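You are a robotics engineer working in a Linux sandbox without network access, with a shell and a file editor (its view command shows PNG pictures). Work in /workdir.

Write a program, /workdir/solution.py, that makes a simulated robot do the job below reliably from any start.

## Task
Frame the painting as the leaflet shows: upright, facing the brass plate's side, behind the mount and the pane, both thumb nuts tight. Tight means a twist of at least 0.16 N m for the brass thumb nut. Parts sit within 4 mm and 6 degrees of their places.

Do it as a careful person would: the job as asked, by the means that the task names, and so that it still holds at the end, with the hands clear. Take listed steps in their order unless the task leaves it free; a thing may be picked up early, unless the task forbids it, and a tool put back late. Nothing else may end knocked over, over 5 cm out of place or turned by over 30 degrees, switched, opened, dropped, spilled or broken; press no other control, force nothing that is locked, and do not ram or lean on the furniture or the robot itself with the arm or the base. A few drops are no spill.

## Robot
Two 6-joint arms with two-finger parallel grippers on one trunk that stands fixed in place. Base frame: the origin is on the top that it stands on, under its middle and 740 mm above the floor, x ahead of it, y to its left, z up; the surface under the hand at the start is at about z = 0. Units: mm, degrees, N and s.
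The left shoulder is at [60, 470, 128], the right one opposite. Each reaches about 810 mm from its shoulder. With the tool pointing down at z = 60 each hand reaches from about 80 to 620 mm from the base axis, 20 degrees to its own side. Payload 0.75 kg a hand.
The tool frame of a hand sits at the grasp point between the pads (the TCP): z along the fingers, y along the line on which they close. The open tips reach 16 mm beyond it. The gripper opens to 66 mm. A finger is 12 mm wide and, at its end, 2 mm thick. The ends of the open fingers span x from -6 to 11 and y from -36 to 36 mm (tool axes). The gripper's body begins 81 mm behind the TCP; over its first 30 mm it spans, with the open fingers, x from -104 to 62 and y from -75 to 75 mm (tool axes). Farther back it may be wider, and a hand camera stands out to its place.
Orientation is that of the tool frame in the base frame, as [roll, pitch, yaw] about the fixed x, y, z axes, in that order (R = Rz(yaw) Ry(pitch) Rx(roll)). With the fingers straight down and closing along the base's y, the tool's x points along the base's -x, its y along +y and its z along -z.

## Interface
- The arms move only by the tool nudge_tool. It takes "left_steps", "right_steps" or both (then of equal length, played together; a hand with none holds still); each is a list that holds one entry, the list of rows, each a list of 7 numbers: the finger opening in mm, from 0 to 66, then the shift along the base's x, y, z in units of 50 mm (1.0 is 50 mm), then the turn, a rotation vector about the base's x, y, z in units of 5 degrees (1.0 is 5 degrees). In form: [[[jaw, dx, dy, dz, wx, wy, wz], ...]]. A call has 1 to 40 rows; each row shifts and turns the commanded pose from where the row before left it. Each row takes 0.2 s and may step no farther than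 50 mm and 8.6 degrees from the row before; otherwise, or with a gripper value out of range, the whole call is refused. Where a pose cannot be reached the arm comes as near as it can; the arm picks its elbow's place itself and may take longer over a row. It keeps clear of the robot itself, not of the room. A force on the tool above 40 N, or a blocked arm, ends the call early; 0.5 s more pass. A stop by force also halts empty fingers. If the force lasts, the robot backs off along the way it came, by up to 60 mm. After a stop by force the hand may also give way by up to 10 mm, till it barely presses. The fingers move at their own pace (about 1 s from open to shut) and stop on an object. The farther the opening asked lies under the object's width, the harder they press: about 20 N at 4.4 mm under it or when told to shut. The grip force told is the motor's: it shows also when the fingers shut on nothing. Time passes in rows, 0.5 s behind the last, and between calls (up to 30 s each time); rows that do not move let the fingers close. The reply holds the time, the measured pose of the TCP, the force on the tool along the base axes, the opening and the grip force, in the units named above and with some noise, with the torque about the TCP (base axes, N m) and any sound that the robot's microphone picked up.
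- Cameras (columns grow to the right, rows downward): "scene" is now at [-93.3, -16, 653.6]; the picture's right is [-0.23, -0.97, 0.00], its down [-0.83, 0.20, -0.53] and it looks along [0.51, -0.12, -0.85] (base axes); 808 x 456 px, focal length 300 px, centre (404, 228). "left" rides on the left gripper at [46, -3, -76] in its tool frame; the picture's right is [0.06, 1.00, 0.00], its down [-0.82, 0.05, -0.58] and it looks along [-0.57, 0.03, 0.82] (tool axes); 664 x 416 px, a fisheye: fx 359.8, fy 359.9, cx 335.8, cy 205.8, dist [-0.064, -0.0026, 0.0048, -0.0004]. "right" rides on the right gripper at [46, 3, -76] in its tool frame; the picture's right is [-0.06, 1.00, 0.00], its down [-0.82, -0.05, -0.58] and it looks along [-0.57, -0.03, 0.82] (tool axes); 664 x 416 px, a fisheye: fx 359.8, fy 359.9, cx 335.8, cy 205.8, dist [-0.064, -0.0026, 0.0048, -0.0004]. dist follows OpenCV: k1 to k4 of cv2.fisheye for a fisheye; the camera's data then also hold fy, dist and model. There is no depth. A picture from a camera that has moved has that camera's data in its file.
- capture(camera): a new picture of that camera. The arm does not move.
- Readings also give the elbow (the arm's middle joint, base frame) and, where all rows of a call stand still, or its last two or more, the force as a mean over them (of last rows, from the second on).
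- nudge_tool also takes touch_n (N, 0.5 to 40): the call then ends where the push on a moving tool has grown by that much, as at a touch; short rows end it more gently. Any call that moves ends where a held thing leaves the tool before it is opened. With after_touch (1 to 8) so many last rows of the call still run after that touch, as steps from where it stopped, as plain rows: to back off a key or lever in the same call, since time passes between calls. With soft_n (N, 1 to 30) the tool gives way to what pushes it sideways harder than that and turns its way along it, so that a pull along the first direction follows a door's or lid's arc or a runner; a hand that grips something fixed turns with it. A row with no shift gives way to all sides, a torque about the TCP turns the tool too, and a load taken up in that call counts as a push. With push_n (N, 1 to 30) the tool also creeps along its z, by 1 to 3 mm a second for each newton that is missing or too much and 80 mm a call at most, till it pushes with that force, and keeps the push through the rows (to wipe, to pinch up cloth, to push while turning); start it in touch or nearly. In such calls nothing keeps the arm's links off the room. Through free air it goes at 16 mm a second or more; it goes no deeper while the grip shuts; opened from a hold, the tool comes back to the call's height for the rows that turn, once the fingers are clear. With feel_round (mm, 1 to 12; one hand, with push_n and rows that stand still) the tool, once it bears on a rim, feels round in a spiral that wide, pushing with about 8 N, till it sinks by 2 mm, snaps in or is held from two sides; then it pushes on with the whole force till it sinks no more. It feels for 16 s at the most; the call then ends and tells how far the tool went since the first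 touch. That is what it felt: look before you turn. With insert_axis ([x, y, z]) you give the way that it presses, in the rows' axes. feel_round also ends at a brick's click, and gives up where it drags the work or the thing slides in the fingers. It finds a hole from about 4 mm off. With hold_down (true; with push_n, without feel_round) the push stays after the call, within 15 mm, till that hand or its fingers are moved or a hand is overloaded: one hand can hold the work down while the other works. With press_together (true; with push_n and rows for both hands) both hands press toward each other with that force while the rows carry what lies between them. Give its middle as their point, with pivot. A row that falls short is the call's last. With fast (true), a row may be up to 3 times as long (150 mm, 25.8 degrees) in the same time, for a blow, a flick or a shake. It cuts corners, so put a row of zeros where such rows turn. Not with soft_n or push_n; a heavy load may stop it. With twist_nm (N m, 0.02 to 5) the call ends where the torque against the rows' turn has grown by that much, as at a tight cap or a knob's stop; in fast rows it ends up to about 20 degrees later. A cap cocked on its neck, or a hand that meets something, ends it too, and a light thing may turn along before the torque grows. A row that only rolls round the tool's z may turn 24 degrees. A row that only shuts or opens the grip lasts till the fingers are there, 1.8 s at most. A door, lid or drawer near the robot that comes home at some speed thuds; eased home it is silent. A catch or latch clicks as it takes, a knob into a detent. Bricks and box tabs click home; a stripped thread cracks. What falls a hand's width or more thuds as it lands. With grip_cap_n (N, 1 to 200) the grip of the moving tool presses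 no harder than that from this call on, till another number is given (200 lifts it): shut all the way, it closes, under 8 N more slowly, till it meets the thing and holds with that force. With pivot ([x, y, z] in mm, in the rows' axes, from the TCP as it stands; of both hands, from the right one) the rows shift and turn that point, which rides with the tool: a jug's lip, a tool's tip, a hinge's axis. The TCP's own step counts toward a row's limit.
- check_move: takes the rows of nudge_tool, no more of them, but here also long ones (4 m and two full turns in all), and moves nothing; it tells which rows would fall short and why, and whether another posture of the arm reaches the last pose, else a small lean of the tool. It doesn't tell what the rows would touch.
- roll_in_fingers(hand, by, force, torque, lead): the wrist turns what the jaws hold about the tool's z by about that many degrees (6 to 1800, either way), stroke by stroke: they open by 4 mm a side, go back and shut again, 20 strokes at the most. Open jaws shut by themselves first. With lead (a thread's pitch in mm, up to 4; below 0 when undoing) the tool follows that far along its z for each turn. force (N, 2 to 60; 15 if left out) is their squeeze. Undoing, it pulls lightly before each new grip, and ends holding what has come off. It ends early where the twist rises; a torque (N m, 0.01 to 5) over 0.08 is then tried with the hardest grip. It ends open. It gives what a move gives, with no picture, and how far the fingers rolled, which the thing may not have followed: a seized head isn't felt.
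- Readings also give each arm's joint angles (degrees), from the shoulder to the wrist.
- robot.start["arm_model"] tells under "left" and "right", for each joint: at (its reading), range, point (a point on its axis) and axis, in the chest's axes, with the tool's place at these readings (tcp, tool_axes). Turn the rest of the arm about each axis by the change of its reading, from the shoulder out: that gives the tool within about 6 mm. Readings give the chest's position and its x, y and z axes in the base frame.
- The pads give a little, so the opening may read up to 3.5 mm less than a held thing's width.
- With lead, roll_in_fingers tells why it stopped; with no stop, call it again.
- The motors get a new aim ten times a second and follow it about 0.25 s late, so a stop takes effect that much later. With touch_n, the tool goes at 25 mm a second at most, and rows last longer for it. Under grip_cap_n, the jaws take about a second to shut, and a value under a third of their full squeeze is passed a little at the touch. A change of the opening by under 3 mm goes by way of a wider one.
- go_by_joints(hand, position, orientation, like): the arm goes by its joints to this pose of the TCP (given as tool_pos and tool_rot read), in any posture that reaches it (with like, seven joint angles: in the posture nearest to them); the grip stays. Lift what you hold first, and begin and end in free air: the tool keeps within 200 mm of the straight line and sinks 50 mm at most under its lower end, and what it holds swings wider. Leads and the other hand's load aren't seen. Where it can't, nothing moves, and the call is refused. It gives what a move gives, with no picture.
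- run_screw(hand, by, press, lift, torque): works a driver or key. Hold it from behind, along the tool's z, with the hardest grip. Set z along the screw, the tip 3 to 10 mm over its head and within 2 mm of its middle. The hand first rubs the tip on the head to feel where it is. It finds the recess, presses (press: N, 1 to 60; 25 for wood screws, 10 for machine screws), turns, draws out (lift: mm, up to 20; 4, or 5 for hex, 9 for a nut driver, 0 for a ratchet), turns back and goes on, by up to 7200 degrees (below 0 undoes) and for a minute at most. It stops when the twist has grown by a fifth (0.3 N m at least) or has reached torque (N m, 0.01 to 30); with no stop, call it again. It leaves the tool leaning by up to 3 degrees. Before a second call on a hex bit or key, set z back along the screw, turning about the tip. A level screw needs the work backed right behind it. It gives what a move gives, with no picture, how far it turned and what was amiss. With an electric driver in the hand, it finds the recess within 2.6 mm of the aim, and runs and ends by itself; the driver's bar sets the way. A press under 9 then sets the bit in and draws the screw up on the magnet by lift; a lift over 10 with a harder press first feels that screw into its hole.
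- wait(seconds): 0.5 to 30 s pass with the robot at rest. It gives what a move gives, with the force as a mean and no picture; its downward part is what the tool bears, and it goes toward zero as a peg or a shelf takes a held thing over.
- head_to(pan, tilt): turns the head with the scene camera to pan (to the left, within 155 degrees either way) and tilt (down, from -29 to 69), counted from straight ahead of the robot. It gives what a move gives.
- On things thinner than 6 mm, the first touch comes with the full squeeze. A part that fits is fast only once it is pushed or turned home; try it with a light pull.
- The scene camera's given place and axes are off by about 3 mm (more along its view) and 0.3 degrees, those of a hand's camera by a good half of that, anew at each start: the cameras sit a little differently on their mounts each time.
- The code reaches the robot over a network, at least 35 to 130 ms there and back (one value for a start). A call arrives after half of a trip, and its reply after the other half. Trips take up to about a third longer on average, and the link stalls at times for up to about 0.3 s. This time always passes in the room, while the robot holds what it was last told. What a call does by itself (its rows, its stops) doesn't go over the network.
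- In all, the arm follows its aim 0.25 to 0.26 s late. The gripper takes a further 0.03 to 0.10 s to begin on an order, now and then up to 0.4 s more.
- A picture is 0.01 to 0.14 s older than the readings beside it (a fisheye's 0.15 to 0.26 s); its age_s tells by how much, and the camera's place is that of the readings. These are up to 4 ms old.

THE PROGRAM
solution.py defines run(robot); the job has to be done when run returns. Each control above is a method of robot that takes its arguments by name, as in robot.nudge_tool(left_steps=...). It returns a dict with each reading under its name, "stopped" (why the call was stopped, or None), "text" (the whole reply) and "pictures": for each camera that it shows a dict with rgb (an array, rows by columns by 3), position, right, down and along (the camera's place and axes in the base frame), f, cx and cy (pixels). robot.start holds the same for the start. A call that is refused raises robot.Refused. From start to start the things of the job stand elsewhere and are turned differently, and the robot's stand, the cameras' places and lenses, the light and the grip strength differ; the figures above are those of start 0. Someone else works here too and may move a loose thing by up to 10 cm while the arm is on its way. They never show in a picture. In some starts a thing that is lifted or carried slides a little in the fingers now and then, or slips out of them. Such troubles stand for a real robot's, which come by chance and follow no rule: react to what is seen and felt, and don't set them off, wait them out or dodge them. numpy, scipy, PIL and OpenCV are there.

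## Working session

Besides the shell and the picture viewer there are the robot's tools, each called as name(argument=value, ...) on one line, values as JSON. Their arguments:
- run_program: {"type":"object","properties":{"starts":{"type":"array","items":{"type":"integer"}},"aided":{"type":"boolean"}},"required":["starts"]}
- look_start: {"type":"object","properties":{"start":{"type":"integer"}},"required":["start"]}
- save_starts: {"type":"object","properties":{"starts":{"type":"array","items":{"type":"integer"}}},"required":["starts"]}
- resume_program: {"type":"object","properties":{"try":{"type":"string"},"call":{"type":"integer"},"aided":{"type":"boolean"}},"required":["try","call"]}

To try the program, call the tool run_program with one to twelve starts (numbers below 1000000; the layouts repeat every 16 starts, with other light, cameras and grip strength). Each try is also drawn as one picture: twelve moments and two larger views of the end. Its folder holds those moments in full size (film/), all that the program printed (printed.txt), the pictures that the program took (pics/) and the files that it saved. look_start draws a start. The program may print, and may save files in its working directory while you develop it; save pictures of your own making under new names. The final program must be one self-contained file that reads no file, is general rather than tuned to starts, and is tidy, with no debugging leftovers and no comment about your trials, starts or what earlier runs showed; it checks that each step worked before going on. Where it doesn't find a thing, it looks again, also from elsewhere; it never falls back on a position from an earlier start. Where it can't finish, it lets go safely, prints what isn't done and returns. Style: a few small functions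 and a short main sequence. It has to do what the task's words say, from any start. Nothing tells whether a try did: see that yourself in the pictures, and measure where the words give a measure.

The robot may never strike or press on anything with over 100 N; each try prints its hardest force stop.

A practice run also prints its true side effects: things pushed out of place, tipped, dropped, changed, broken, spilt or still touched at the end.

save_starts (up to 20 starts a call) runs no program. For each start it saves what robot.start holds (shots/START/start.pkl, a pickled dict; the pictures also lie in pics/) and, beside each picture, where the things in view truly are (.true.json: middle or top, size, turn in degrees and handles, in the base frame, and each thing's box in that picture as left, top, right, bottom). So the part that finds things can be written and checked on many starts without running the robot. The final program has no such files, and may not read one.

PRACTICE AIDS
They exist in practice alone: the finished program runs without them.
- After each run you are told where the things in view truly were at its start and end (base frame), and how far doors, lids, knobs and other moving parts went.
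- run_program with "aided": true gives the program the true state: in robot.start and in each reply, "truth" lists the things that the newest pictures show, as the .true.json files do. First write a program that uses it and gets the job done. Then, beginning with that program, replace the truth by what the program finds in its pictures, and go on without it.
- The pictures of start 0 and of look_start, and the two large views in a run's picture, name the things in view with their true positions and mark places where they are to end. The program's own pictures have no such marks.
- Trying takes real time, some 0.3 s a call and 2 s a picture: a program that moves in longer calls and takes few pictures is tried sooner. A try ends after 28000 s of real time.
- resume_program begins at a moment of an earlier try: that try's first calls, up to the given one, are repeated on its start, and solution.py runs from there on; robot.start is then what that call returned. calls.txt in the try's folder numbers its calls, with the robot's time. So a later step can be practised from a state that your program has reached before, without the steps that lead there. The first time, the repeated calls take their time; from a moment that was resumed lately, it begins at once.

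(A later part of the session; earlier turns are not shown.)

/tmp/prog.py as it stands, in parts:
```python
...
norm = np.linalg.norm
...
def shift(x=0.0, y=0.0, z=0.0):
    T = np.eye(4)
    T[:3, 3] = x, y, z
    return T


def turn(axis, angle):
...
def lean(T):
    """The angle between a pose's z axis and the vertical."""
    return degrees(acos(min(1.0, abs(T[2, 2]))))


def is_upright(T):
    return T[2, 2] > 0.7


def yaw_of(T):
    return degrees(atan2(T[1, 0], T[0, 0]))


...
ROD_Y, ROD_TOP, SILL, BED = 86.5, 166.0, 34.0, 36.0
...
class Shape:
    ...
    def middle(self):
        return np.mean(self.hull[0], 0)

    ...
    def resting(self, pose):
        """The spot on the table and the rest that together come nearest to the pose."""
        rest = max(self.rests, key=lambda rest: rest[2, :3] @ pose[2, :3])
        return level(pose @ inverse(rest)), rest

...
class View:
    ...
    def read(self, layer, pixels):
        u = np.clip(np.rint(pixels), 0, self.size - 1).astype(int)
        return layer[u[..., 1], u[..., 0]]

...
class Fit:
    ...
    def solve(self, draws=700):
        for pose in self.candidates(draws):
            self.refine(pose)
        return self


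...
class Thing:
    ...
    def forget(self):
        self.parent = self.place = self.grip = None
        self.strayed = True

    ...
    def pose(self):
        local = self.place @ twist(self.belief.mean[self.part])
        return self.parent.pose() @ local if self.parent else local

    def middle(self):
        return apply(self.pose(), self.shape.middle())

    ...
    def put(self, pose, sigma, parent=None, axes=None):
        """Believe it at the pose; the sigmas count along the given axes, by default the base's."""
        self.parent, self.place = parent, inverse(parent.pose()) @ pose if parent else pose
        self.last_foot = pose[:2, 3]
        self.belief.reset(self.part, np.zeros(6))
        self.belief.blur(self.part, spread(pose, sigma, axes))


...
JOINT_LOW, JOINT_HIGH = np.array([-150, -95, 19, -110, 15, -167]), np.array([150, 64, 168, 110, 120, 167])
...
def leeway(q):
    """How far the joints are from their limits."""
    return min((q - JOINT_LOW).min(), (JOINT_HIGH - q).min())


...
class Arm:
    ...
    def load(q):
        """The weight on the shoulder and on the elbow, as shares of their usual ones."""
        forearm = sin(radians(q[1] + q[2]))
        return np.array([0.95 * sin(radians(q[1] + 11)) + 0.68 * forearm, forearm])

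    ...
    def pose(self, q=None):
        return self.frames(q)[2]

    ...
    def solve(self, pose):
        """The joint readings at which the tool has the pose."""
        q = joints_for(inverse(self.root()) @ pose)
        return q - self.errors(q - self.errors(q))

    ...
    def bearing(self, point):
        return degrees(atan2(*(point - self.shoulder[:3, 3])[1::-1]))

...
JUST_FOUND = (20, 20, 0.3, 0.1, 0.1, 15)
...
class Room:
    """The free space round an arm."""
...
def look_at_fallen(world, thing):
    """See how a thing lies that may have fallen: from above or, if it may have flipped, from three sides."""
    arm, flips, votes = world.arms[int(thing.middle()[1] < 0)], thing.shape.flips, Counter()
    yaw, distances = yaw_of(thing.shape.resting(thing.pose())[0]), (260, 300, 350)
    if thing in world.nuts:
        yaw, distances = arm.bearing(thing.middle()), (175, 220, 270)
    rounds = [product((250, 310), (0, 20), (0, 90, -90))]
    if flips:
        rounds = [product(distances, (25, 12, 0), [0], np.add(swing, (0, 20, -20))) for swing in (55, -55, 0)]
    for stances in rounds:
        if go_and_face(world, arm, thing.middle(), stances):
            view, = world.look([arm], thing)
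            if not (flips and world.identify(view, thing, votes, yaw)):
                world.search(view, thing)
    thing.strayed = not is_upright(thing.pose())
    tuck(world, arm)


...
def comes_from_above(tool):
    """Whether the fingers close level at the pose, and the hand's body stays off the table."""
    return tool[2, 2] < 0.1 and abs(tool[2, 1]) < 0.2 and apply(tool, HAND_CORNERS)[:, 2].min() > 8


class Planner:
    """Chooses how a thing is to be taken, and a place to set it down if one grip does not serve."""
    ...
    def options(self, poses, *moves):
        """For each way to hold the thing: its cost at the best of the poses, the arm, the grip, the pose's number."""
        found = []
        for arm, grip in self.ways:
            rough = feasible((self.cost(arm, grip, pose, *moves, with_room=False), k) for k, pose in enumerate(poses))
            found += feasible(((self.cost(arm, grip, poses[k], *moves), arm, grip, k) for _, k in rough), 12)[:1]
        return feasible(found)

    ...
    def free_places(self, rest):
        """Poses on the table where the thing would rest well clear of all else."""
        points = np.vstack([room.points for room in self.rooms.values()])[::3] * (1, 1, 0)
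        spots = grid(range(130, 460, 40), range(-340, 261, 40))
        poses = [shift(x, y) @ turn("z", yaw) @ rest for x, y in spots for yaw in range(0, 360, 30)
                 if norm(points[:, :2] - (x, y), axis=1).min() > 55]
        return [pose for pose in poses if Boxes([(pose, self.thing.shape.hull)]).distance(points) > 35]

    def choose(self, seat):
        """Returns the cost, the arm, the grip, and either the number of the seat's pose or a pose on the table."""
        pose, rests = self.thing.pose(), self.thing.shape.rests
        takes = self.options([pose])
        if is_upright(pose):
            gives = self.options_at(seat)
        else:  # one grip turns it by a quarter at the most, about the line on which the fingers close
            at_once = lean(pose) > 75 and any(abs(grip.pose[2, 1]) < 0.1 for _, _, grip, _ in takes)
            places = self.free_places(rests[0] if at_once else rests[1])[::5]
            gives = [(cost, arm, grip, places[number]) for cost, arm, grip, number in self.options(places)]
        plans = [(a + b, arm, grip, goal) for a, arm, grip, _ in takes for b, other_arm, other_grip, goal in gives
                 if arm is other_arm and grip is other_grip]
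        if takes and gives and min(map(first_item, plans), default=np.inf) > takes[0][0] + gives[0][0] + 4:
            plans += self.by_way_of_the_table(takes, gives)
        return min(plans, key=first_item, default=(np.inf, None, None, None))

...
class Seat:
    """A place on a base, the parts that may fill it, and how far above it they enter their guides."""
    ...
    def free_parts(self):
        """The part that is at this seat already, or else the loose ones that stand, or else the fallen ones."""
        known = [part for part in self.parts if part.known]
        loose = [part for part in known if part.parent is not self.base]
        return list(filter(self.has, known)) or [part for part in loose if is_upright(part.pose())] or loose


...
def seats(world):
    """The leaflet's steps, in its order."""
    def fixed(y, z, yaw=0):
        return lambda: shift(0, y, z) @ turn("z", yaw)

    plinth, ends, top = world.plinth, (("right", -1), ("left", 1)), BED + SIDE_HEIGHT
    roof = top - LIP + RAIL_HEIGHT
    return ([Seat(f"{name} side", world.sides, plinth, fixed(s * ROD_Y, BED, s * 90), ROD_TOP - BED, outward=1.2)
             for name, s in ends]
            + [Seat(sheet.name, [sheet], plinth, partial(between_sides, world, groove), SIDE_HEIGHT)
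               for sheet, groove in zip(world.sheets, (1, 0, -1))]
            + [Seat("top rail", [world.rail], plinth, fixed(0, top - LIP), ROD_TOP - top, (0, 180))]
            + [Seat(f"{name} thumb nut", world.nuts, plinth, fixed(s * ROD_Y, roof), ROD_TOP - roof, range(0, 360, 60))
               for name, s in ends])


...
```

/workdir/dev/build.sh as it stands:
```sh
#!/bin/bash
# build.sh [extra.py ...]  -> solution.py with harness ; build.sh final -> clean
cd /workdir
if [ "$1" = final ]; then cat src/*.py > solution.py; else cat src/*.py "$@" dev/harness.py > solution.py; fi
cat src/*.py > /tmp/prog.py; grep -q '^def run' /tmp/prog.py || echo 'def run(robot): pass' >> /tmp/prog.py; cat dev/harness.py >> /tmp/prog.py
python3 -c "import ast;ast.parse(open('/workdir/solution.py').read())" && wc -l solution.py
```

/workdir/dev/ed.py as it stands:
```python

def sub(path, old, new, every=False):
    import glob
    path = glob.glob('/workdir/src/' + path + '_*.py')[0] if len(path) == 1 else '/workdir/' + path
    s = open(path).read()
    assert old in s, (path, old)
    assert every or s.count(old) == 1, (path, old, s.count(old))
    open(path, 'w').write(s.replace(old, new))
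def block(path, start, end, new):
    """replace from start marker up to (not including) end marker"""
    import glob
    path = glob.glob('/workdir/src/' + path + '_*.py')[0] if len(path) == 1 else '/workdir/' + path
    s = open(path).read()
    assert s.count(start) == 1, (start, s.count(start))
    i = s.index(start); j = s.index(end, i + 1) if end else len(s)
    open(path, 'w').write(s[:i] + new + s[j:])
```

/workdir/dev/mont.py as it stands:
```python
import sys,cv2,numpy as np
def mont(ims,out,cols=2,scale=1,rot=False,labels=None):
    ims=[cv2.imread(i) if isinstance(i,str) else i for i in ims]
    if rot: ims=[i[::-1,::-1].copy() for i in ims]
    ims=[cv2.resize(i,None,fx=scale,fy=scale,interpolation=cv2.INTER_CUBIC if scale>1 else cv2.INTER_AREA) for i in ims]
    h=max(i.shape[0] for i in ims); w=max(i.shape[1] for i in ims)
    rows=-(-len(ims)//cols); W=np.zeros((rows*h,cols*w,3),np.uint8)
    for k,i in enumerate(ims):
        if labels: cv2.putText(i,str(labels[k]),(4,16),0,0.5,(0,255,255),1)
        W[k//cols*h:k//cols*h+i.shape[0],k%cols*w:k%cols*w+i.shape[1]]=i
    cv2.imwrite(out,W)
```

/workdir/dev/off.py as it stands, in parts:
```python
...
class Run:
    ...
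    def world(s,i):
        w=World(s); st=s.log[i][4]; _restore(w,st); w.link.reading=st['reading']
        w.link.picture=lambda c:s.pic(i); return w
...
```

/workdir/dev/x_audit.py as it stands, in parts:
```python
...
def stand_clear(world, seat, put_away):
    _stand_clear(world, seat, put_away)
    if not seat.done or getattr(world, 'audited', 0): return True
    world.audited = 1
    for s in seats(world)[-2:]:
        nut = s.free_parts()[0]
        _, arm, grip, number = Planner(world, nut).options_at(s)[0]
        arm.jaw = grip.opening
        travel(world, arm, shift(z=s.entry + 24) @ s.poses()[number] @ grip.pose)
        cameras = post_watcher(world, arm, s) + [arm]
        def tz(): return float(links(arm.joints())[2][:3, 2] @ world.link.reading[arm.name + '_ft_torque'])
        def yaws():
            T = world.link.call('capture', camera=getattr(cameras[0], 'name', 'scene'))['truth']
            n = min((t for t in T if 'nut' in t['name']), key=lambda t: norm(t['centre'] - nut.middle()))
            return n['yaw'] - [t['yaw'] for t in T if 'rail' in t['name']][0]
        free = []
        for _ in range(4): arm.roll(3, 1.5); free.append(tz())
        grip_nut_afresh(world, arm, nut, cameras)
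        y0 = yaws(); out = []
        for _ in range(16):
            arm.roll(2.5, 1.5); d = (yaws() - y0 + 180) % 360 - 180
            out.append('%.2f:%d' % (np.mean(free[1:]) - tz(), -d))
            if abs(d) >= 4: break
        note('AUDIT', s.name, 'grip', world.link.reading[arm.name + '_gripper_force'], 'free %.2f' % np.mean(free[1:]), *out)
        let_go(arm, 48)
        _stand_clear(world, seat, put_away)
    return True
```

```bash
cd /workdir; grep -n "^def nut_shape" -A24 src/a_shapes.py; grep -n "def roll" -A16 src/c_robot.py; f=runs/038_start328/trace.txt; n=$(grep "< tighten" $f | head -1 | cut -d' ' -f1); awk -v n=$n '$1>=n-48 && $1<=n+1' $f | grep -E "move . ([3-9][0-9]|[4-9]) |twist|= True thumb" | sed -E 's/lag \[[^]]*\]//; s/thumb nut[0-9]+\[[^]]*\] mid \[[^]]*\]//; s/ +/ /g' | cut -c1-200 | tail -24; echo; awk '$1>=624 && $1<=644' $f | grep -E "move" | sed -E 's/lag \[[^]]*\]//; s/ +/ /g' | cut -c1-120 | tail -9
```

```text
369:def nut_shape():
370-    shape = Shape([((-6, -6, 3), (6, 6, 17)), ((-11, -11, 0), (11, 11, 1))],
371-                  [((-12, -12, 0), (12, 12, NUT_HEIGHT))], dark=False)
372-    shape.circle(np.zeros(3), 3.7, 14)
373-    shape.circle(np.zeros(3), 9.6, 18)
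374-    shape.dome = np.vstack(rings([(9.7, 0), (11.8, 5.3), (11.8, 15.4), (8.8, 19.5), (5, NUT_HEIGHT)], 48))
375-    shape.tints = [("brass", np.vstack([grid((-6, 6), (-6, 6), (6, 14)), grid([0], (-8, 8), [10])]))]
376-    shape.grip((0, 0, 9), 24, 48, range(0, 360, 30), (0, 20, 160, 180))
377-    shape.grip((0, 0, 10), 24, 48, (0, 180), (38, 52, 70, 90, 110, 128, 142), cost=2)
378-    shape.bores = [(DOWN, 3.7)]
379-    shape.may_fall(turn("y", 90), turn("y", 125), DOWN)
380-    return shape
381-
382-
383-def block_shape():
384-    box = (-75, -50, 0), (75, 50, 30)
385-    shape = Shape([box], dark=False)
386-    shape.outline(*box, (12, 10, 2))
387-    for x, s in product((-SLOT_PITCH, 0, SLOT_PITCH), (1, -1)):
388-        shape.line((x + s * 2.5, -50, 30), (x + s * 2.5, 50, 30), 6)
389-    return shape
390-
391-
392-def leaflet_shape():
393-    def on_page(heights, ys):
253:    def roll(self, angle, pace, slide=(0, 0, 0), **stops):
254-        """Turn the tool about its own axis, by the pace a row. Tells whether a stop on torque ended it."""
255-        count, tool = int(abs(angle) / pace) + 1, links(self.command)[2]
256-        self.command = joints_for(shift(*slide) @ tool @ turn("z", angle))
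257-        row = np.r_[self.jaw, np.divide(slide, 50 * count), tool[:3, 2] * angle / (5 * count)]
258-        return self.send([row.tolist()] * count, **stops)
259-
260-    def set_jaw(self, opening):
261-        self.jaw = opening
262-        self.send([[float(opening), 0, 0, 0, 0, 0, 0]])
263-
264-
372 move r 4 t 751.80 [281.4 -87.0 188.5 | -180.0 0.1 89.5] w 43.50 Tz -0.00 
375 = True TRUE [280.0, -87.0, 168.0] 1 0 Q l.00 r.62 l.00 r.65 r.65 l.54
376 move r 6 t 758.50 [280.6 -86.0 178.0 | 179.9 0.1 25.2] w 43.50 Tz -0.06 
384 move r 40 t 776.10 [281.0 -86.1 175.2 | -179.8 0.3 89.7] w 23.00 Tz -0.10 
387 move r 4 t 780.20 [280.6 -88.4 187.3 | 179.9 0.0 89.7] w 44.00 Tz 0.01 
390 = True TRUE [280.0, -87.0, 167.0] 66 0 Q l.00 r.63 l.00 r.65 r.65 l.54
391 move r 5 t 786.80 [281.6 -88.1 178.7 | 179.9 -0.2 24.9] w 44.00 Tz -0.04 
397 move r 40 t 798.40 [281.6 -86.2 175.8 | 179.9 -0.0 -100.5] w 23.20 Tz 0.12 stopped in row 17 (right hand): the torque grew by the amount asked; the commanded pose is now the measured one
400 move r 4 t 802.70 [281.2 -87.3 182.4 | 179.9 -0.4 -99.5] w 44.20 Tz 0.03 
402 move r 8 t 805.80 [281.6 -86.1 187.7 | -180.0 -0.3 24.8] w 44.20 Tz 0.03 
404 = True TRUE [280.0, -87.0, 166.0] -57 0 Q l.00 r.66 l.00 r.66 r.66 l.00
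405 move r 5 t 808.90 [281.7 -86.2 177.7 | -179.8 -0.1 24.8] w 44.20 Tz -0.01 
408 move r 40 t 822.20 [283.7 -86.6 175.1 | -179.9 0.0 -12.6] w 22.50 Tz 0.10 stopped in row 28 (right hand): the torque grew by the amount asked; the commanded pose is now the measured one
411 move r 4 t 826.30 [282.4 -86.5 180.5 | 179.9 0.2 -11.7] w 43.50 Tz 0.03 
413 move r 4 t 828.60 [282.3 -85.7 188.9 | -179.7 -0.5 24.5] w 43.50 Tz 0.02 
415 = True TRUE [280.0, -87.0, 166.0] -68 0 Q l.00 r.64 l.00 r.68 r.68 l.00
416 move r 5 t 831.70 [281.2 -84.1 178.2 | -179.7 -0.3 25.1] w 43.50 Tz 0.00 
419 move r 40 t 837.00 [282.0 -86.0 175.2 | 180.0 -0.0 19.7] w 22.50 Tz 0.07 stopped in row 5 (right hand): the torque grew by the amount asked; the commanded pose is now the measured one
420 move r 8 t 839.20 [282.1 -86.0 175.3 | 179.9 -0.0 13.1] w 22.50 Tz -0.27 

629 move r 3 t 1286.30 [280.4 -80.6 204.0 | -179.9 -0.1 -101.6] w 43.80 Tz -0.04 
630 move r 6 t 1288.20 [280.5 -86.3 181.0 | -179.8 -0.3 -101.6] w 43.80 Tz 0.01 
631 move r 8 t 1290.40 [281.5 -86.3 182.0 | -179.9 -0.5 24.6] w 43.80 Tz 0.06 
634 move r 5 t 1293.60 [281.4 -85.7 174.5 | -179.8 -0.4 24.7] w 43.80 Tz -0.03 
635 move r 3 t 1295.30 [281.3 -86.0 173.5 | -179.9 -0.2 24.7] w 23.00 Tz -0.00 
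637 move r 4 t 1296.80 [281.5 -85.9 173.2 | -179.9 -0.2 22.3] w 22.80 Tz -0.01 
639 move r 4 t 1298.40 [281.8 -85.9 173.2 | -179.8 -0.2 20.1] w 22.50 Tz -0.08 
641 move r 4 t 1299.90 [281.8 -85.9 173.3 | -179.8 -0.2 17.7] w 22.50 Tz -0.11 
643 move r 4 t 1301.50 [281.8 -85.8 173.1 | -179.8 -0.1 15.6] w 22.50 Tz -0.12 
```

```bash
cd /workdir/dev && cat > t_loop.py <<'E'
from off import *
for name,cs in (('038_start332',(489,516)),('038_start334',(548,574,634))):
  R=Run(name)
  for c in cs:
    i=min(k for k in R.caps if k>c); w=R.world(i); j=max(k for k,e in R.log.items() if k<=c); w.link.reading=dict(w.link.reading,**R.log[j][3])
    s=seats(w)[-1]; t=s.free_parts()[0]; P=Planner(w,t); pose=t.pose(); takes=P.options([pose])
    at_once=lean(pose)>75; places=P.free_places(t.shape.rests[1])[::5]; gives=P.options(places)
    d=lambda o:'%.1f%s/%.0f'%(o[0],o[1].name[0],degrees(acos(-o[2].pose[2,2])))
    plans=sorted((a+b,a,b,arm.name,round(degrees(acos(-g.pose[2,2])))) for a,arm,g,_ in takes for b,arm2,g2,_ in gives if arm is arm2 and g is g2)
    print(name,c,'takes',*map(d,takes[:3]),len(takes),'gives',*map(d,gives[:6]),len(gives),'direct',np.round(plans[0][:3],1) if plans else None,plans[0][3:] if plans else '','choose %.1f'%P.choose(s)[0])
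E
python3 t_loop.py
```

```text
038_start332 489 takes 0.8l/180 0.8l/180 0.8l/180 32 gives 2.9r/128 2.9l/128 3.4l/142 3.4r/142 4 direct None  choose 10.5
038_start332 516 takes 0.8l/180 0.8l/180 0.8l/180 28 gives 2.9r/128 2.9l/128 3.4l/142 3.4r/142 4 direct None  choose 10.5
038_start334 548 takes 0.8l/180 0.8l/180 0.8l/180 37 gives 2.8l/128 2.9r/128 3.4l/142 3.4r/142 4 direct None  choose 10.5
038_start334 574 takes 0.8l/180 0.8l/180 0.8l/180 33 gives 2.8l/128 2.9r/128 3.4l/142 3.4r/142 4 direct None  choose 10.5
038_start334 634 takes 0.8l/180 0.8l/180 0.8l/180 32 gives 2.8l/128 2.9r/128 3.4l/142 3.4r/142 4 direct None  choose 10.5
```

```bash
cd /workdir/dev && cat > t_yaw.py <<'E'
import pickle,sys,glob,re,numpy as np
for d in sorted(glob.glob('/workdir/runs/'+sys.argv[1])):
    L=pickle.load(open(d+'/log.pkl','rb')); T=open(d+'/trace.txt').read()
    ends=[int(x) for x in re.findall(r'(\d+) < tighten',T)]; aud=re.findall(r'(\d+) AUDIT (\w+).*free \S+ (.*)',T)
    if len(aud)<2: continue
    for k,e in enumerate(ends[:2]):
        out=[]; last=None
        for n,c,a,r,_ in L:
            if n<e-25 or 'truth' not in r or c!='capture': continue
            N=sorted([t for t in r['truth'] if 'nut' in t['name'] and t['centre'][2]>160 and t['centre'][2]<167.5],key=lambda t:t['centre'][1]); R=[t for t in r['truth'] if 'rail' in t['name']]
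            if not R: continue
            N=[t for t in N if (t['centre'][1]>R[0]['centre'][1])==bool(k)]
            if not N: continue
            v=(int(N[0]['yaw']),int(R[0]['yaw'])); rel=(v[0]-v[1])%360
            if last is None or abs(rel-last)>=1 : out.append('%d:%d'%(n,rel)); last=rel
        print(d[-12:],'RL'[k],'end',e,'audit',aud[k][0],'|',*out[:22])
E
python3 t_yaw.py '038_*' | cut -c1-230; grep -h AUDIT ../runs/027_*/trace.txt | cut -c1-150
```

```text
038_start324 R end 491 audit 720 | 472:332 485:330 494:327 710:326 718:324 720:322
038_start324 L end 683 audit 759 | 663:144 677:135 686:131 718:132 735:131 757:129 759:127
038_start326 R end 426 audit 655 | 409:94 419:91 429:90 631:89 633:90 639:89 653:87 655:86
038_start326 L end 607 audit 707 | 592:207 602:201 610:195 633:196 641:195 695:194 699:193 707:192
038_start328 R end 420 audit 644 | 403:213 414:202 423:197 599:198 617:197 636:198 640:197 642:196 644:194
038_start328 L end 614 audit 693 | 599:251 609:248 617:243 667:242 673:241 683:240 693:239
038_start330 R end 495 audit 706 | 478:107 490:103 498:97 680:96 686:95 721:93
038_start330 L end 656 audit 755 | 640:306 650:301 659:294 694:295 696:294 702:295 704:294 729:293 743:292 749:291 755:290
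738 AUDIT right thumb nut grip 33.30 free -0.00 0.15:0 0.07:0 0.17:0 0.19:0 0.21:1 0.28:2 0.31:3 0.36:4
776 AUDIT left thumb nut grip 32.80 free -0.03 0.08:0 0.13:0 0.18:0 0.27:0 0.28:1 0.32:2 0.33:3 0.32:3 0.30:4
709 AUDIT right thumb nut grip 33.30 free -0.02 0.22:0 0.21:1 0.15:1 0.12:1 0.14:0 0.21:0 0.23:1 0.28:2 0.34:3 0.36:4
755 AUDIT left thumb nut grip 33.20 free -0.03 0.25:0 0.18:1 0.19:1 0.19:1 0.12:2 0.10:2 0.02:2 0.19:2 0.20:2 0.32:2 0.40:3 0.37:5
681 AUDIT right thumb nut grip 33.20 free -0.04 0.06:0 0.00:0 0.04:0 0.17:0 0.21:1 0.22:2 0.24:4
720 AUDIT left thumb nut grip 33.30 free -0.02 0.18:1 0.11:1 0.09:1 0.05:1 0.02:1 0.13:1 0.25:1 0.27:2 0.30:4
668 AUDIT right thumb nut grip 33.00 free -0.01 0.15:0 0.10:1 -0.05:1 0.13:1 0.19:1 0.23:2 0.33:3 0.29:3 0.34:5
701 AUDIT left thumb nut grip 33.10 free -0.02 0.14:0 0.23:0 0.27:0 0.34:1 0.37:2 0.33:3 0.36:4
681 AUDIT right thumb nut grip 32.40 free -0.03 0.21:1 0.14:1 0.07:1 -0.07:1 0.04:1 0.11:1 0.12:1 0.12:1 0.17:1 0.19:2 0.21:2 0.24:2 0.09:3 0.21:3 0.3
730 AUDIT left thumb nut grip 33.20 free -0.02 0.25:0 0.24:1 0.17:1 0.14:1 0.10:1 -0.00:1 0.05:1 0.14:1 0.22:2 0.25:2 0.36:2 0.31:3 0.33:3 0.28:4
666 AUDIT right thumb nut grip 26.10 free -0.03 0.21:0 0.15:0 0.17:1 0.14:1 0.14:1 -0.01:1 0.07:1 0.16:1 0.18:2 0.15:2 0.21:3 0.24:4
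720 AUDIT left thumb nut grip 26.60 free -0.01 0.21:0 0.22:1 0.16:1 0.06:1 0.13:1 0.17:1 0.15:1 0.21:1 0.24:2 0.25:2 0.25:2 0.25:3 0.26:3 0.02:3 0.23:
656 AUDIT right thumb nut grip 26.30 free -0.01 0.21:0 0.20:1 0.20:1 0.15:1 0.14:1 0.10:1 0.10:2 0.10:2 0.12:2 0.09:2 0.22:2 0.25:3 0.29:4
707 AUDIT left thumb nut grip 26.00 free -0.04 0.04:0 -0.01:0 0.11:0 0.16:1 0.15:1 0.21:1 0.27:2 0.23:2 0.28:2 0.24:3 0.07:3 0.09:3 0.08:3 0.11:3 0.13
948 AUDIT right thumb nut grip 32.90 free -0.00 0.05:0 0.12:0 0.17:0 0.21:0 0.19:0 0.27:0 0.29:1 0.17:2 0.16:5
1000 AUDIT left thumb nut grip 33.40 free -0.00 0.07:0 0.13:0 0.13:0 0.21:0 0.27:1 0.26:1 0.26:1 0.32:2 0.08:2 0.26:2 0.17:3 0.16:5
```

```bash
cd /workdir/dev; cat resume.py x_res.py; grep -n "def may_fall" -A10 ../src/a_shapes.py; grep -n "may_fall(" ../src/a_shapes.py; python3 - <<'E'
import pickle,glob
out=[]
for d in sorted(glob.glob('/workdir/runs/0[23][09]_start2*')):
    L=pickle.load(open(d+'/log.pkl','rb')); g=max(e[3].get('right_gripper_force',0) for e in L); out.append('%s:%.0f'%(d[-3:],g))
print(*out)
E
```

```text
# resume.py RUN:CALL:footx:footy:count ... > x_state.py : embeds the world's states at these (non-move) calls, chosen by the robot's time
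import sys,pickle,base64,zlib
S=[]
for a in sys.argv[1:]:
    r,n,x,y,c=a.split(':'); log={e[0]:e for e in pickle.load(open(f'/workdir/runs/{r}/log.pkl','rb'))}; s=log[int(n)][4]
    t=s['reading']['t']; s['reading']=None; S.append((t,s,int(n),(float(x),float(y)),int(c)))
print(f'''
def _resumed(robot):
    import base64, zlib, pickle
    global _FOOT, _COUNT
    S = pickle.loads(zlib.decompress(base64.b64decode({base64.b64encode(zlib.compress(pickle.dumps(S)))!r})))
    _, s, _N[0], _FOOT, _COUNT = min(S, key=lambda e: abs(e[0] - robot.start['t']))
    world = World(robot); _restore(world, s)
    return world
''')

def run(robot):
    world = _resumed(robot)
    for t in world.things: t.last_foot = t.pose()[:2, 3] if t.known else np.array(_FOOT); t.strayed = not t.known
    steps = seats(world)
    for seat in steps: seat.done = any(p.known and seat.has(p) for p in seat.parts)
    for seat in [s for s in steps if not s.done][:_COUNT]:
        if not persist(12, seat.name, fill, world, seat): break
    persist(3, "standing clear", stand_clear, world, seat)
    print([int(s.done) for s in steps])
203:    def may_fall(self, *attitudes):
204-        """Besides upright it may rest in these attitudes; each rest has its middle over the origin."""
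205-        points = self.skin if self.dome is None else self.dome
206-        poses = [T @ shift(*-self.middle()) for T in (np.eye(4), *attitudes)]
207-        self.rests = [shift(z=-apply(T, points)[:, 2].min()) @ T for T in poses]
208-
209-    @property
210-    def flips(self):
211-        """Whether it may lie upside down, which shows only from close by."""
212-        return any(rest[2, 2] < -0.9 for rest in self.rests)
213-
203:    def may_fall(self, *attitudes):
317:    shape.may_fall(*(turn(axis, angle) for axis in "xy" for angle in (90, -90)))
365:    shape.may_fall(turn("x", 90), turn("y", 90), DOWN)
379:    shape.may_fall(turn("y", 90), turn("y", 125), DOWN)
226:34 227:24 228:34 229:34 230:34 231:33 232:26 233:24 234:32 235:34 236:34 237:34 238:34 239:34 240:22 241:20 242:27 243:31 244:34 245:34 246:32 247:33 248:33 249:34
```

```bash
cd /workdir/dev && python3 - <<'E'
from ed import *
sub('e', """            places = self.free_places(rests[0] if at_once else rests[1])[::5]
""", """            halfway = [rests[1] @ turn("z", angle) for angle in (0, 180)]
            places = [place for rest in (rests[:1] if at_once else halfway) for place in self.free_places(rest)[::5]]
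""")
sub('f', '''    """The leaflet's steps, in its order."""''', '''    """The leaflet's steps, in its order. The first nut is gone over again, as the second may have eased it."""''')
sub('f', """            + [Seat(f"{name} thumb nut", world.nuts, plinth, fixed(s * ROD_Y, roof), ROD_TOP - roof, range(0, 360, 60))
               for name, s in ends])""", """            + [Seat(name, world.nuts, plinth, fixed(s * ROD_Y, roof), ROD_TOP - roof, range(0, 360, 60))
               for name, s in (("right thumb nut", -1), ("left thumb nut", 1), ("right thumb nut's last turn", -1))])""")
E
./build.sh; sed -i 's/persist(3, "standing clear", stand_clear, world, seat)/persist(3, "standing clear", stand_clear, world, seat, set_aside)/' x_res.py; sed -i 's/for s in seats(world)\[-2:\]:/for s in seats(world)[-3:-1]:/' x_audit.py
cat > t_nutplan.py <<'E'
from off import *
rng=np.random.default_rng(int(sys.argv[1])); name,c=sys.argv[2],int(sys.argv[3])
R=Run(name); i=max(k for k in R.caps if k<c and R.log[k][2]['camera']=='scene')
spots=[(122,43),(372,179),(452,260),(411,220)] if sys.argv[1]=='0' else []
for n in range(int(sys.argv[4])):
    w=R.world(i); s=seats(w)[-2]; t=[x for x in w.nuts if x.parent is None][0]; t.forget()
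    pts=np.vstack([Room(w,a,[t]).points for a in w.arms]); pts=pts[pts[:,2]<160][:,:2]
    while True:
        xy=np.array(spots.pop(0)) if spots else rng.uniform((90,-450),(520,420))
        if norm(pts-xy,axis=1).min()>30: break
    r=3 if n<4 or n%2 else 1+n//2%2
    t.put(shift(*xy)@turn('z',rng.uniform(0,360))@t.shape.rests[r],JUST_FOUND); t.strayed=True; out=[]
    for k in range(8):
        if t.strayed:
            spot,rest=t.shape.resting(t.pose()); arm=w.arms[int(t.middle()[1]<0)]; P=t.pose()
            yaw=arm.bearing(t.middle()) if lean(P)<45 else degrees(atan2(P[1,2],P[0,2]))
            if lean(P)>80: rest=t.shape.rests[1]
            t.put(shift(*t.middle()[:2])@turn('z',yaw)@rest,JUST_FOUND); t.strayed=not is_upright(t.pose())
        cost,arm,grip,where=Planner(w,t).choose(s)
        if cost==np.inf: out.append('STUCK'); break
        if not np.ndim(where): out.append('seat'); break
        out.append('%s>(%.0f,%.0f t%.0f)'%(arm.name[0],*where[:2,3],degrees(acos(np.clip(where[2,2],-1,1))))); t.put(where,JUST_FOUND)
    print(xy.round(),'rest',r,*out,flush=True)
E
timeout 560 python3 t_nutplan.py 0 038_start332 516 10 > /tmp/p0.txt 2>&1 & timeout 560 python3 t_nutplan.py 1 038_start334 574 10 > /tmp/p1.txt 2>&1; wait; cat /tmp/p0.txt /tmp/p1.txt; cd ..; dev/build.sh final
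```

```text
2034 solution.py
[122  43] rest 3 l>(370,180 t180) l>(370,180 t180) l>(370,180 t180) l>(370,180 t180) l>(370,180 t180) l>(370,180 t180) l>(370,180 t180) l>(370,180 t180)
[372 179] rest 3 l>(370,180 t180) l>(370,180 t180) l>(370,180 t180) l>(370,180 t180) l>(370,180 t180) l>(370,180 t180) l>(370,180 t180) l>(370,180 t180)
[452 260] rest 3 l>(370,180 t180) l>(370,180 t180) l>(370,180 t180) l>(370,180 t180) l>(370,180 t180) l>(370,180 t180) l>(370,180 t180) l>(370,180 t180)
[411 220] rest 3 l>(370,180 t180) l>(370,180 t180) l>(370,180 t180) l>(370,180 t180) l>(370,180 t180) l>(370,180 t180) l>(370,180 t180) l>(370,180 t180)
[440. 344.] rest 1 l>(370,260 t0) seat
[404.  23.] rest 3 l>(370,180 t180) l>(370,180 t180) l>(370,180 t180) l>(370,180 t180) l>(370,180 t180) l>(370,180 t180) l>(370,180 t180) l>(370,180 t180)
[ 404. -297.] rest 2 r>(260,-220 t90) r>(290,-180 t0) r>(130,20 t0) seat
[ 323. -189.] rest 3 r>(330,-180 t180) r>(330,-180 t180) r>(330,-180 t180) r>(330,-180 t180) r>(330,-180 t180) r>(330,-180 t180) r>(330,-180 t180) r>(330,-180 t180)
[378. 113.] rest 1 l>(365,211 t90) l>(450,220 t0) seat
[255. 418.] rest 3 l>(450,230 t90) l>(450,220 t0) seat
[310. 377.] rest 3 l>(450,260 t180) l>(450,260 t180) l>(450,260 t180) l>(450,260 t180) l>(450,260 t180) l>(450,260 t180) l>(450,260 t180) l>(450,260 t180)
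[102. 206.] rest 3 l>(450,230 t90) l>(450,220 t0) seat
[148. -99.] rest 3 r>(170,-60 t180) r>(170,-60 t180) r>(170,-60 t180) r>(170,-60 t180) r>(170,-60 t180) r>(170,-60 t180) r>(170,-60 t180) r>(170,-60 t180)
[203. 203.] rest 3 l>(410,220 t180) l>(450,260 t180) l>(450,260 t180) l>(450,260 t180) l>(450,260 t180) l>(450,260 t180) l>(450,260 t180) l>(450,260 t180)
[299. 403.] rest 1 l>(450,220 t0) seat
[402.  21.] rest 3 r>(295,-189 t90) r>(139,-95 t90) r>(250,-260 t0) r>(130,20 t0) seat
[ 312. -349.] rest 2 r>(205,-211 t90) r>(290,-180 t0) r>(130,20 t0) seat
[424.  83.] rest 3 l>(450,260 t180) l>(450,260 t180) l>(450,260 t180) l>(450,260 t180) l>(450,260 t180) l>(450,260 t180) l>(450,260 t180) l>(450,260 t180)
[107.  10.] rest 1 l>(459,265 t90) l>(210,180 t0) seat
[117. 108.] rest 3 l>(450,230 t90) l>(450,220 t0) seat
1943 solution.py
```

```bash
cd /workdir/dev && cat > t_loop.py <<'E'
from off import *
R=Run('038_start332'); i=max(k for k in R.caps if k<516 and R.log[k][2]['camera']=='scene')
w=R.world(i); s=seats(w)[-2]; t=[x for x in w.nuts if x.parent is None][0]; arm=w.arms[0]
print(JOINT_LOW,JOINT_HIGH)
for xy in ((370,180),(255,418),(300,330)):
    t.put(shift(*xy)@turn('z',arm.bearing(np.r_[xy,0]))@t.shape.rests[3],JUST_FOUND); P=Planner(w,t)
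    for g in t.shape.grips[48:]:
        T=t.pose()@g.pose
        if not comes_from_above(T): continue
        q=arm.solve(T); out=turn('z',q[0])[:3,0]
        give=min(P.cost(arm,g,p,with_room=False) for a in (0,180) for p in P.free_places(t.shape.rests[1]@turn('z',a))[::5]) if xy[0]==370 else 0
        print(xy,'lean %.0f'%lean(T),'z out %.1f'%(T[:3,2]@out),'cam up %.1f'%T[2,0],'q',q.round(),'leeway %.0f'%leeway(q),'take %.1f give %.1f'%(P.cost(arm,g,t.pose()),give))
E
python3 t_loop.py
```

```text
[-150  -95   19 -110   15 -167] [150  64 168 110 120 167]
(370, 180) lean 20 z out 0.1 cam up 0.3 q [-36.  19. 109. -23.  44. -93.] leeway 29 take 1.2 give inf
(370, 180) lean 0 z out 0.0 cam up 0.0 q [ -45.   22.  101.    2.   54. -120.] leeway 39 take 0.8 give inf
(370, 180) lean 20 z out -0.2 cam up -0.3 q [ -52.   30.   90.   19.   70. -134.] leeway 33 take 1.3 give inf
(370, 180) lean 20 z out -0.0 cam up 0.3 q [-35.  25.  99. -20.  58. -68.] leeway 39 take 1.2 give inf
(370, 180) lean 0 z out 0.0 cam up 0.0 q [-45.  23. 100.   2.  54. -90.] leeway 39 take 0.8 give inf
(370, 180) lean 20 z out -0.1 cam up -0.3 q [ -54.   25.   99.   25.   58. -111.] leeway 39 take inf give inf
(370, 180) lean 20 z out -0.2 cam up 0.3 q [-37.  31.  89. -14.  70. -45.] leeway 33 take 1.2 give inf
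(370, 180) lean 0 z out 0.0 cam up -0.0 q [-45.  23. 100.   2.  54. -60.] leeway 39 take 0.8 give inf
(370, 180) lean 20 z out 0.1 cam up -0.3 q [-54.  20. 108.  28.  45. -85.] leeway 30 take 2.3 give inf
(370, 180) lean 20 z out -0.3 cam up 0.3 q [-41.  35.  82.  -6.  78. -23.] leeway 29 take 1.2 give inf
(370, 180) lean 0 z out 0.0 cam up -0.0 q [-45.  23.  99.   2.  54. -30.] leeway 39 take 0.8 give inf
(370, 180) lean 20 z out 0.3 cam up -0.3 q [-51.  15. 115.  23.  32. -51.] leeway 17 take 1.3 give inf
(370, 180) lean 38 z out -0.6 cam up 0.6 q [-45.  51.  58.   2. 106.   0.] leeway 13 take inf give 2.3
(370, 180) lean 38 z out 0.6 cam up -0.6 q [ -45.   10.  131.  122.   -2. -119.] leeway -17 take inf give inf
(370, 180) lean 52 z out 0.8 cam up -0.8 q [ -45.   13.  140.  180.   23. -178.] leeway -70 take inf give 1.8
(370, 180) lean 38 z out 0.6 cam up 0.6 q [-45.  10. 133. 161.  -1.  22.] leeway -51 take inf give 2.3
(370, 180) lean 38 z out -0.6 cam up -0.6 q [-45.  49.  61.   2. 105. 180.] leeway -13 take inf give inf
(370, 180) lean 52 z out -0.8 cam up -0.8 q [-45.  62.  42.   2. 125. 180.] leeway -13 take inf give 1.8
(255, 418) lean 20 z out 0.1 cam up 0.3 q [  5. -16. 155. -28.  38. -75.] leeway 13 take 3.0 give 0.0
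(255, 418) lean 0 z out 0.0 cam up 0.0 q [ -16.  -14.  149.    3.   41. -120.] leeway 19 take 0.9 give 0.0
(255, 418) lean 20 z out -0.2 cam up -0.3 q [ -31.   -4.  142.   19.   54. -146.] leeway 21 take 1.3 give 0.0
(255, 418) lean 20 z out -0.1 cam up 0.3 q [  4.  -8. 148. -22.  47. -52.] leeway 20 take 1.3 give 0.0
(255, 418) lean 0 z out 0.0 cam up 0.0 q [-16. -13. 149.   3.  41. -89.] leeway 19 take 0.9 give 0.0
(255, 418) lean 20 z out -0.1 cam up -0.3 q [ -36.   -9.  147.   27.   48. -127.] leeway 21 take 1.3 give 0.0
(255, 418) lean 20 z out -0.2 cam up 0.3 q [ -2.  -3. 141. -14.  54. -33.] leeway 27 take 1.3 give 0.0
(255, 418) lean 0 z out 0.0 cam up -0.0 q [-16. -13. 149.   3.  41. -60.] leeway 19 take 0.9 give 0.0
(255, 418) lean 20 z out 0.0 cam up -0.3 q [ -37.  -15.  154.   33.   39. -103.] leeway 14 take 2.7 give 0.0
(255, 418) lean 20 z out -0.3 cam up 0.3 q [ -9.   1. 137.  -6.  58. -17.] leeway 31 take 1.2 give 0.0
(255, 418) lean 0 z out 0.0 cam up -0.0 q [-17. -13. 148.   3.  41. -30.] leeway 20 take 0.9 give 0.0
(255, 418) lean 20 z out 0.2 cam up -0.3 q [-31. -22. 160.  31.  28. -67.] leeway 8 take 8.5 give 0.0
(255, 418) lean 38 z out -0.6 cam up 0.6 q [-17.  15. 124.   2.  75.   0.] leeway 44 take 3.1 give 0.0
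(255, 418) lean 38 z out 0.6 cam up -0.6 q [ -18.  -32.  175.  114.   -1. -113.] leeway -16 take inf give 0.0
(255, 418) lean 52 z out 0.8 cam up -0.8 q [ -21.  -17.  184.  177.   37. -177.] leeway -67 take inf give 0.0
(255, 418) lean 38 z out 0.6 cam up 0.6 q [-19. -32. 176. 143.  -0.  38.] leeway -33 take inf give 0.0
(255, 418) lean 38 z out -0.6 cam up -0.6 q [-17.  14. 126.   2.  75. 180.] leeway -13 take inf give 0.0
(255, 418) lean 52 z out -0.8 cam up -0.8 q [-17.  24. 118.   2.  87. 180.] leeway -13 take inf give 0.0
(300, 330) lean 20 z out 0.1 cam up 0.3 q [-17.  -2. 141. -28.  37. -81.] leeway 22 take 7.5 give 0.0
(300, 330) lean 0 z out 0.0 cam up 0.0 q [ -32.   -0.  134.    3.   43. -120.] leeway 28 take inf give 0.0
(300, 330) lean 20 z out -0.2 cam up -0.3 q [ -43.    8.  126.   20.   57. -141.] leeway 26 take inf give 0.0
(300, 330) lean 20 z out -0.1 cam up 0.3 q [-17.   4. 133. -23.  48. -58.] leeway 33 take 1.2 give 0.0
(300, 330) lean 0 z out 0.0 cam up 0.0 q [-32.   0. 134.   3.  43. -90.] leeway 28 take 0.9 give 0.0
(300, 330) lean 20 z out -0.1 cam up -0.3 q [ -46.    3.  133.   27.   49. -121.] leeway 34 take 7.1 give 0.0
(300, 330) lean 20 z out -0.2 cam up 0.3 q [-21.   9. 126. -15.  57. -38.] leeway 42 take 1.2 give 0.0
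(300, 330) lean 0 z out 0.0 cam up -0.0 q [-32.   0. 134.   3.  43. -60.] leeway 28 take 0.8 give 0.0
(300, 330) lean 20 z out 0.1 cam up -0.3 q [-46.  -2. 140.  33.  38. -97.] leeway 23 take 2.2 give 0.0
(300, 330) lean 20 z out -0.3 cam up 0.3 q [-26.  12. 120.  -6.  63. -19.] leeway 48 take 1.6 give 0.0
(300, 330) lean 0 z out 0.0 cam up -0.0 q [-32.   1. 133.   3.  43. -30.] leeway 28 take 2.8 give 0.0
(300, 330) lean 20 z out 0.3 cam up -0.3 q [-42.  -7. 146.  30.  25. -63.] leeway 10 take inf give 0.0
(300, 330) lean 38 z out -0.6 cam up 0.6 q [-32.  26. 106.   2.  83.   0.] leeway 37 take inf give 0.0
(300, 330) lean 38 z out 0.6 cam up -0.6 q [ -33.  -12.  161.  174.    5. -172.] leeway -64 take inf give 0.0
(300, 330) lean 52 z out 0.8 cam up -0.8 q [ -34.   -3.  169.  180.   36. -178.] leeway -70 take inf give 0.0
(300, 330) lean 38 z out 0.6 cam up 0.6 q [-33. -11. 162. 175.   7.   6.] leeway -65 take inf give 0.0
(300, 330) lean 38 z out -0.6 cam up -0.6 q [-32.  24. 108.   2.  83. 180.] leeway -13 take inf give 0.0
(300, 330) lean 52 z out -0.8 cam up -0.8 q [-32.  34.  99.   2.  96. 180.] leeway -13 take inf give 0.0
```

```bash
cd /workdir/dev && python3 - <<'E'
from ed import *
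sub('e', """    yaw, distances = yaw_of(thing.shape.resting(thing.pose())[0]), (260, 300, 350)
    if thing in world.nuts:
        yaw, distances = arm.bearing(thing.middle()), (175, 220, 270)
""", """    yaw = yaw_of(thing.shape.resting(thing.pose())[0])
    distances = (175, 220, 270) if thing in world.nuts else (260, 300, 350)
""")
s=open('t_nutplan.py').read()
s=s.replace("yaw=arm.bearing(t.middle()) if lean(P)<45","yaw=yaw_of(spot)+rng.normal(0,4) if lean(P)<45").replace("turn('z',rng.uniform(0,360))@t.shape.rests[r]","turn('z',rng.uniform(0,360)*(r<3))@t.shape.rests[r]")
open('t_nutplan.py','w').write(s)
E
./build.sh
timeout 560 python3 t_nutplan.py 0 038_start332 516 12 > /tmp/p0.txt 2>&1 & timeout 560 python3 t_nutplan.py 1 038_start334 574 12 > /tmp/p1.txt 2>&1; wait; cat /tmp/p0.txt /tmp/p1.txt | sed -E 's/\([-0-9]+,[-0-9]+ (t[0-9]+)\)/\1/g'; for s in 332 334; do n=$(grep "TROUBLE the left arm" ../runs/038_start$s/trace.txt | cut -d' ' -f1); awk -v n=$n '$1>=n && $1<=n+6' ../runs/038_start$s/trace.txt | grep -E "head_to|capture" | cut -c1-80; sed -n "$((n+1)),$((n+6))p" ../runs/038_start$s/calls.txt | tr '\n' ';'; echo; done
```

```text
2033 solution.py
[122  43] rest 3 l>t180 l>t90 l>t0 seat
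[372 179] rest 3 l>t90 l>t0 seat
[452 260] rest 3 l>t90 l>t0 seat
[411 220] rest 3 l>t90 l>t0 seat
[104. 185.] rest 1 l>t90 l>t0 seat
[ 323. -189.] rest 3 r>t90 r>t90 r>t0 r>t0 seat
[378. 113.] rest 2 l>t90 l>t0 seat
[519. 403.] rest 3 l>t180 l>t90 l>t0 seat
[ 316. -180.] rest 1 r>t90 r>t0 r>t0 seat
[ 336. -170.] rest 3 r>t180 r>t90 r>t90 r>t0 r>t0 seat
[188.  92.] rest 2 l>t90 l>t0 seat
[ 428. -242.] rest 3 r>t90 r>t90 r>t0 r>t0 seat
[310. 377.] rest 3 l>t90 l>t0 seat
[102. 206.] rest 3 l>t90 l>t0 seat
[148. -99.] rest 3 r>t180 r>t90 r>t0 r>t0 seat
[299. 403.] rest 3 l>t90 l>t0 seat
[ 209. -310.] rest 1 r>t0 r>t0 seat
[140.  92.] rest 3 l>t180 l>t90 l>t0 seat
[117. 108.] rest 2 l>t90 l>t0 seat
[442. 144.] rest 3 l>t180 l>t90 l>t0 seat
[460. 313.] rest 1 l>t90 l>t0 seat
[ 93. 112.] rest 3 l>t180 l>t90 l>t90 l>t0 seat
[365. 250.] rest 2 l>t90 l>t0 seat
[101. 136.] rest 3 l>t90 l>t0 seat
472 head_to {'pan': 0, 'tilt': 55} None 
473 capture scene
468 945.3 s nudge_tool;469 947.5 s nudge_tool;470 948.4 s go_by_joints;471 955.6 s nudge_tool;472 956.7 s head_to;473 956.8 s capture;
540 head_to {'pan': 0, 'tilt': 55} None 
541 capture scene
536 1045.2 s nudge_tool;537 1047.4 s nudge_tool;538 1048.2 s go_by_joints;539 1055.2 s nudge_tool;540 1056.3 s head_to;541 1056.4 s capture;
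```

```bash
cd /workdir/dev && python3 resume.py 038_start332:472:170:60:2 038_start334:540:170:60:2 > x_state.py && sed -i 's/^    for seat in \[s for s in steps if not s.done\]/    steps[-1].done = False\n&/' x_res.py && ./build.sh dev/x_audit.py dev/x_state.py dev/x_res.py; head -c 600 t_fallr.py; (timeout 280 python3 t_fallr.py 1 8 > /tmp/r.txt 2>&1 & timeout 280 python3 t_fall.py 1 8 > /tmp/s.txt 2>&1; wait); tail -9 /tmp/r.txt | cut -c1-140; tail -9 /tmp/s.txt | cut -c1-140
```

```text
2083 solution.py
from t_plan import *
import traceback
rng=np.random.default_rng(int(sys.argv[1]))
for it in range(int(sys.argv[2])):
    n=rng.integers(16); w=mk(n); S=seats(w); out=[]; t0=time.time(); W=[0]
    for s,p in zip(S[:5],w.sides+w.sheets): p.put(s.poses()[0],np.ones(6),w.plinth)
    seat=S[5]; t=w.rail
    for _ in range(50):
        rest=t.shape.rests[2 if it%4==3 else 3]
        P=shift(*turn('z',rng.uniform(0,360))[:2,0]*50)@t.pose()@turn('z',rng.uniform(-40,40)+180*rng.integers(2))@rest
        if Boxes([(P,t.shape.hull)]).distance(Room(w,w.arms[0],[t]).points)>12: break
    t.put(P,np.ones(6)7 top rail [368.5 -226.2 21.0 | 180.0 0.0 -6.3] v v v r36 >54(139,-65,0) v v v r54 >54(285,-251,0) v v v r54 >36(170,-220,1) v v v r36 OK 17
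10 top rail [445.6 84.2 21.0 | 180.0 0.0 171.3] v v v l36 >54(450,230,0) v v v l54 >54(139,-95,0) v v v r54 >36(210,-220,1) v v v r36 OK 20s
15 top rail [298.0 -229.4 21.0 | 180.0 0.0 143.3] v v v r15 >75(295,-189,0) v v v r54 >54(259,-265,0) v v v r54 >36(330,-340,1) v v v r10 OK
8 top rail [335.4 -321.9 22.0 | -152.4 90.0 0.0] v v v r36 >54(210,-190,0) !right arm does not r['pd', 'put_down', 'glide'] >36(321,-305,0) 
7 top rail [337.1 -231.4 21.0 | 180.0 0.0 -175.7] v v v r36 >54(139,-65,0) !right arm does not r['pd', 'put_down', 'glide'] >36(290,-340,-1)
4 top rail [396.3 -369.3 21.0 | 180.0 0.0 42.0] v v v r36 >54(401,-295,0) !right arm does not r['pd', 'put_down', 'glide'] >36(210,-100,-1) 
14 top rail [347.5 -240.7 21.0 | 180.0 0.0 163.3] v v v r36 >54(255,-269,0) v v v r36 >54(255,-269,0) !right arm does not r['pd', 'put_down'
7 top rail [293.3 -206.3 22.0 | 18.2 90.0 0.0] v v v r36 >54(330,-190,0) !right arm does not r['pd', 'put_down', 'glide'] >36(121,95,0) v v 
7 side [207.3 -91.2 16.5 | 51.9 -90.0 0.0] r25 >65(133,-22,1) l0 OK 4s
3 thumb nut [163.3 -291.8 18.5 | 180.0 55.0 118.0] v v r3 >38(219,-185,0) v v v r38 >52(330,-260,1) v v v r0 >0(130,20,1) l0 OK 18s
10 thumb nut [361.9 -221.0 11.8 | 88.7 90.0 0.0] v v v r52 >38(210,-180,1) v v v r0 >0(130,20,1) l0 OK 14s
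13 thumb nut [246.7 -347.5 21.0 | -180.0 0.0 -146.7] v v v r38 >52(280,-180,0) v v v r0 >0(285,-131,0) v v v r52 >38(170,-140,1) v v v r0 OK
15 side [223.1 -199.1 17.0 | -90.0 0.0 73.2] r35 >55(253,-178,1) r0 OK 4s
0 thumb nut [416.2 -459.8 11.8 | -174.7 90.0 0.0] v v v r0 >0(419,-225,0) v v v r52 >38(210,-180,1) v v v r0 OK 9s
11 thumb nut [194.3 -348.6 21.0 | -180.0 0.0 -137.9] v v r38 >52(401,-295,0) v v v r0 >0(410,-250,0) v v v r52 >38(250,-220,1) v v v r0 OK 1
11 thumb nut [368.9 -332.4 21.0 | -180.0 0.0 -156.0] v v v r0 >0(410,-260,-1) v v v r52 >38(259,-225,0) !right arm does not r['pd', 'put_dow
```

resume_program(try="038_start332", call=472, aided=true)

```text
start 332: the program ran to its end; ended at 1797 s after 375 calls; force stops 0; side effects: bf nut0 is still touched; picture: runs/039_start332/film.png
truly, at the start (base frame, mm): grooved frame side middle [109.0, -153.0, 52.0], turned -22.0 degrees; grooved frame side middle [247.0, -226.0, 52.0], turned -16.0 degrees; wheat field painting middle [166.0, 230.0, 65.0], turned -53.0 degrees; cream window mount middle [254.0, 296.0, 65.0], turned -53.0 degrees; clear pane middle [210.0, 263.0, 65.0], turned -53.0 degrees; frame top rail middle [356.0, -351.0, 11.0], turned 57.0 degrees; brass thumb nut middle [157.0, -235.0, 11.0], turned -72.0 degrees; brass thumb nut middle [235.0, -374.0, 11.0], turned -9.0 degrees; slotted block middle [210.0, 263.0, 15.0], turned -53.0 degrees; slate plinth middle [280.0, 0.0, 83.0], turned -90.0 degrees; leaflet middle [559.0, -348.0, 133.0], turned -91.0 degrees
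truly, at the end (base frame, mm): grooved frame side middle [281.0, 84.0, 88.0], turned 92.0 degrees; grooved frame side middle [280.0, -81.0, 88.0], turned -92.0 degrees; wheat field painting middle [290.0, 2.0, 87.0], turned -90.0 degrees; cream window mount middle [281.0, 2.0, 87.0], turned -90.0 degrees; clear pane middle [271.0, 2.0, 87.0], turned -90.0 degrees; frame top rail middle [280.0, 1.0, 145.0], turned 90.0 degrees; brass thumb nut middle [280.0, -85.0, 166.0], turned -26.0 degrees; brass thumb nut middle [281.0, 87.0, 166.0], turned 171.0 degrees; slate plinth middle [280.0, 1.0, 83.0], turned -90.0 degrees; slotted block middle [210.0, 263.0, 15.0], turned -53.0 degrees; leaflet middle [559.0, -348.0, 133.0], turned -91.0 degrees
left thumb nut: the thumb nut is not seen in the fingers
nut, seat, cameras)
    ~~~~~^^^^^^^^^^^^^^^^^^^^^^^^^^^^^^^^
  File "solution.py", line 1701, in leave
    let_go(arm, 7 if thing in world.sheets else thing.grip.opening)
                                                ^^^^^^^^^^^^^^^^^^
AttributeError: 'NoneType' object has no attribute 'opening'

calls 847 cpu 118 troubles 1
```

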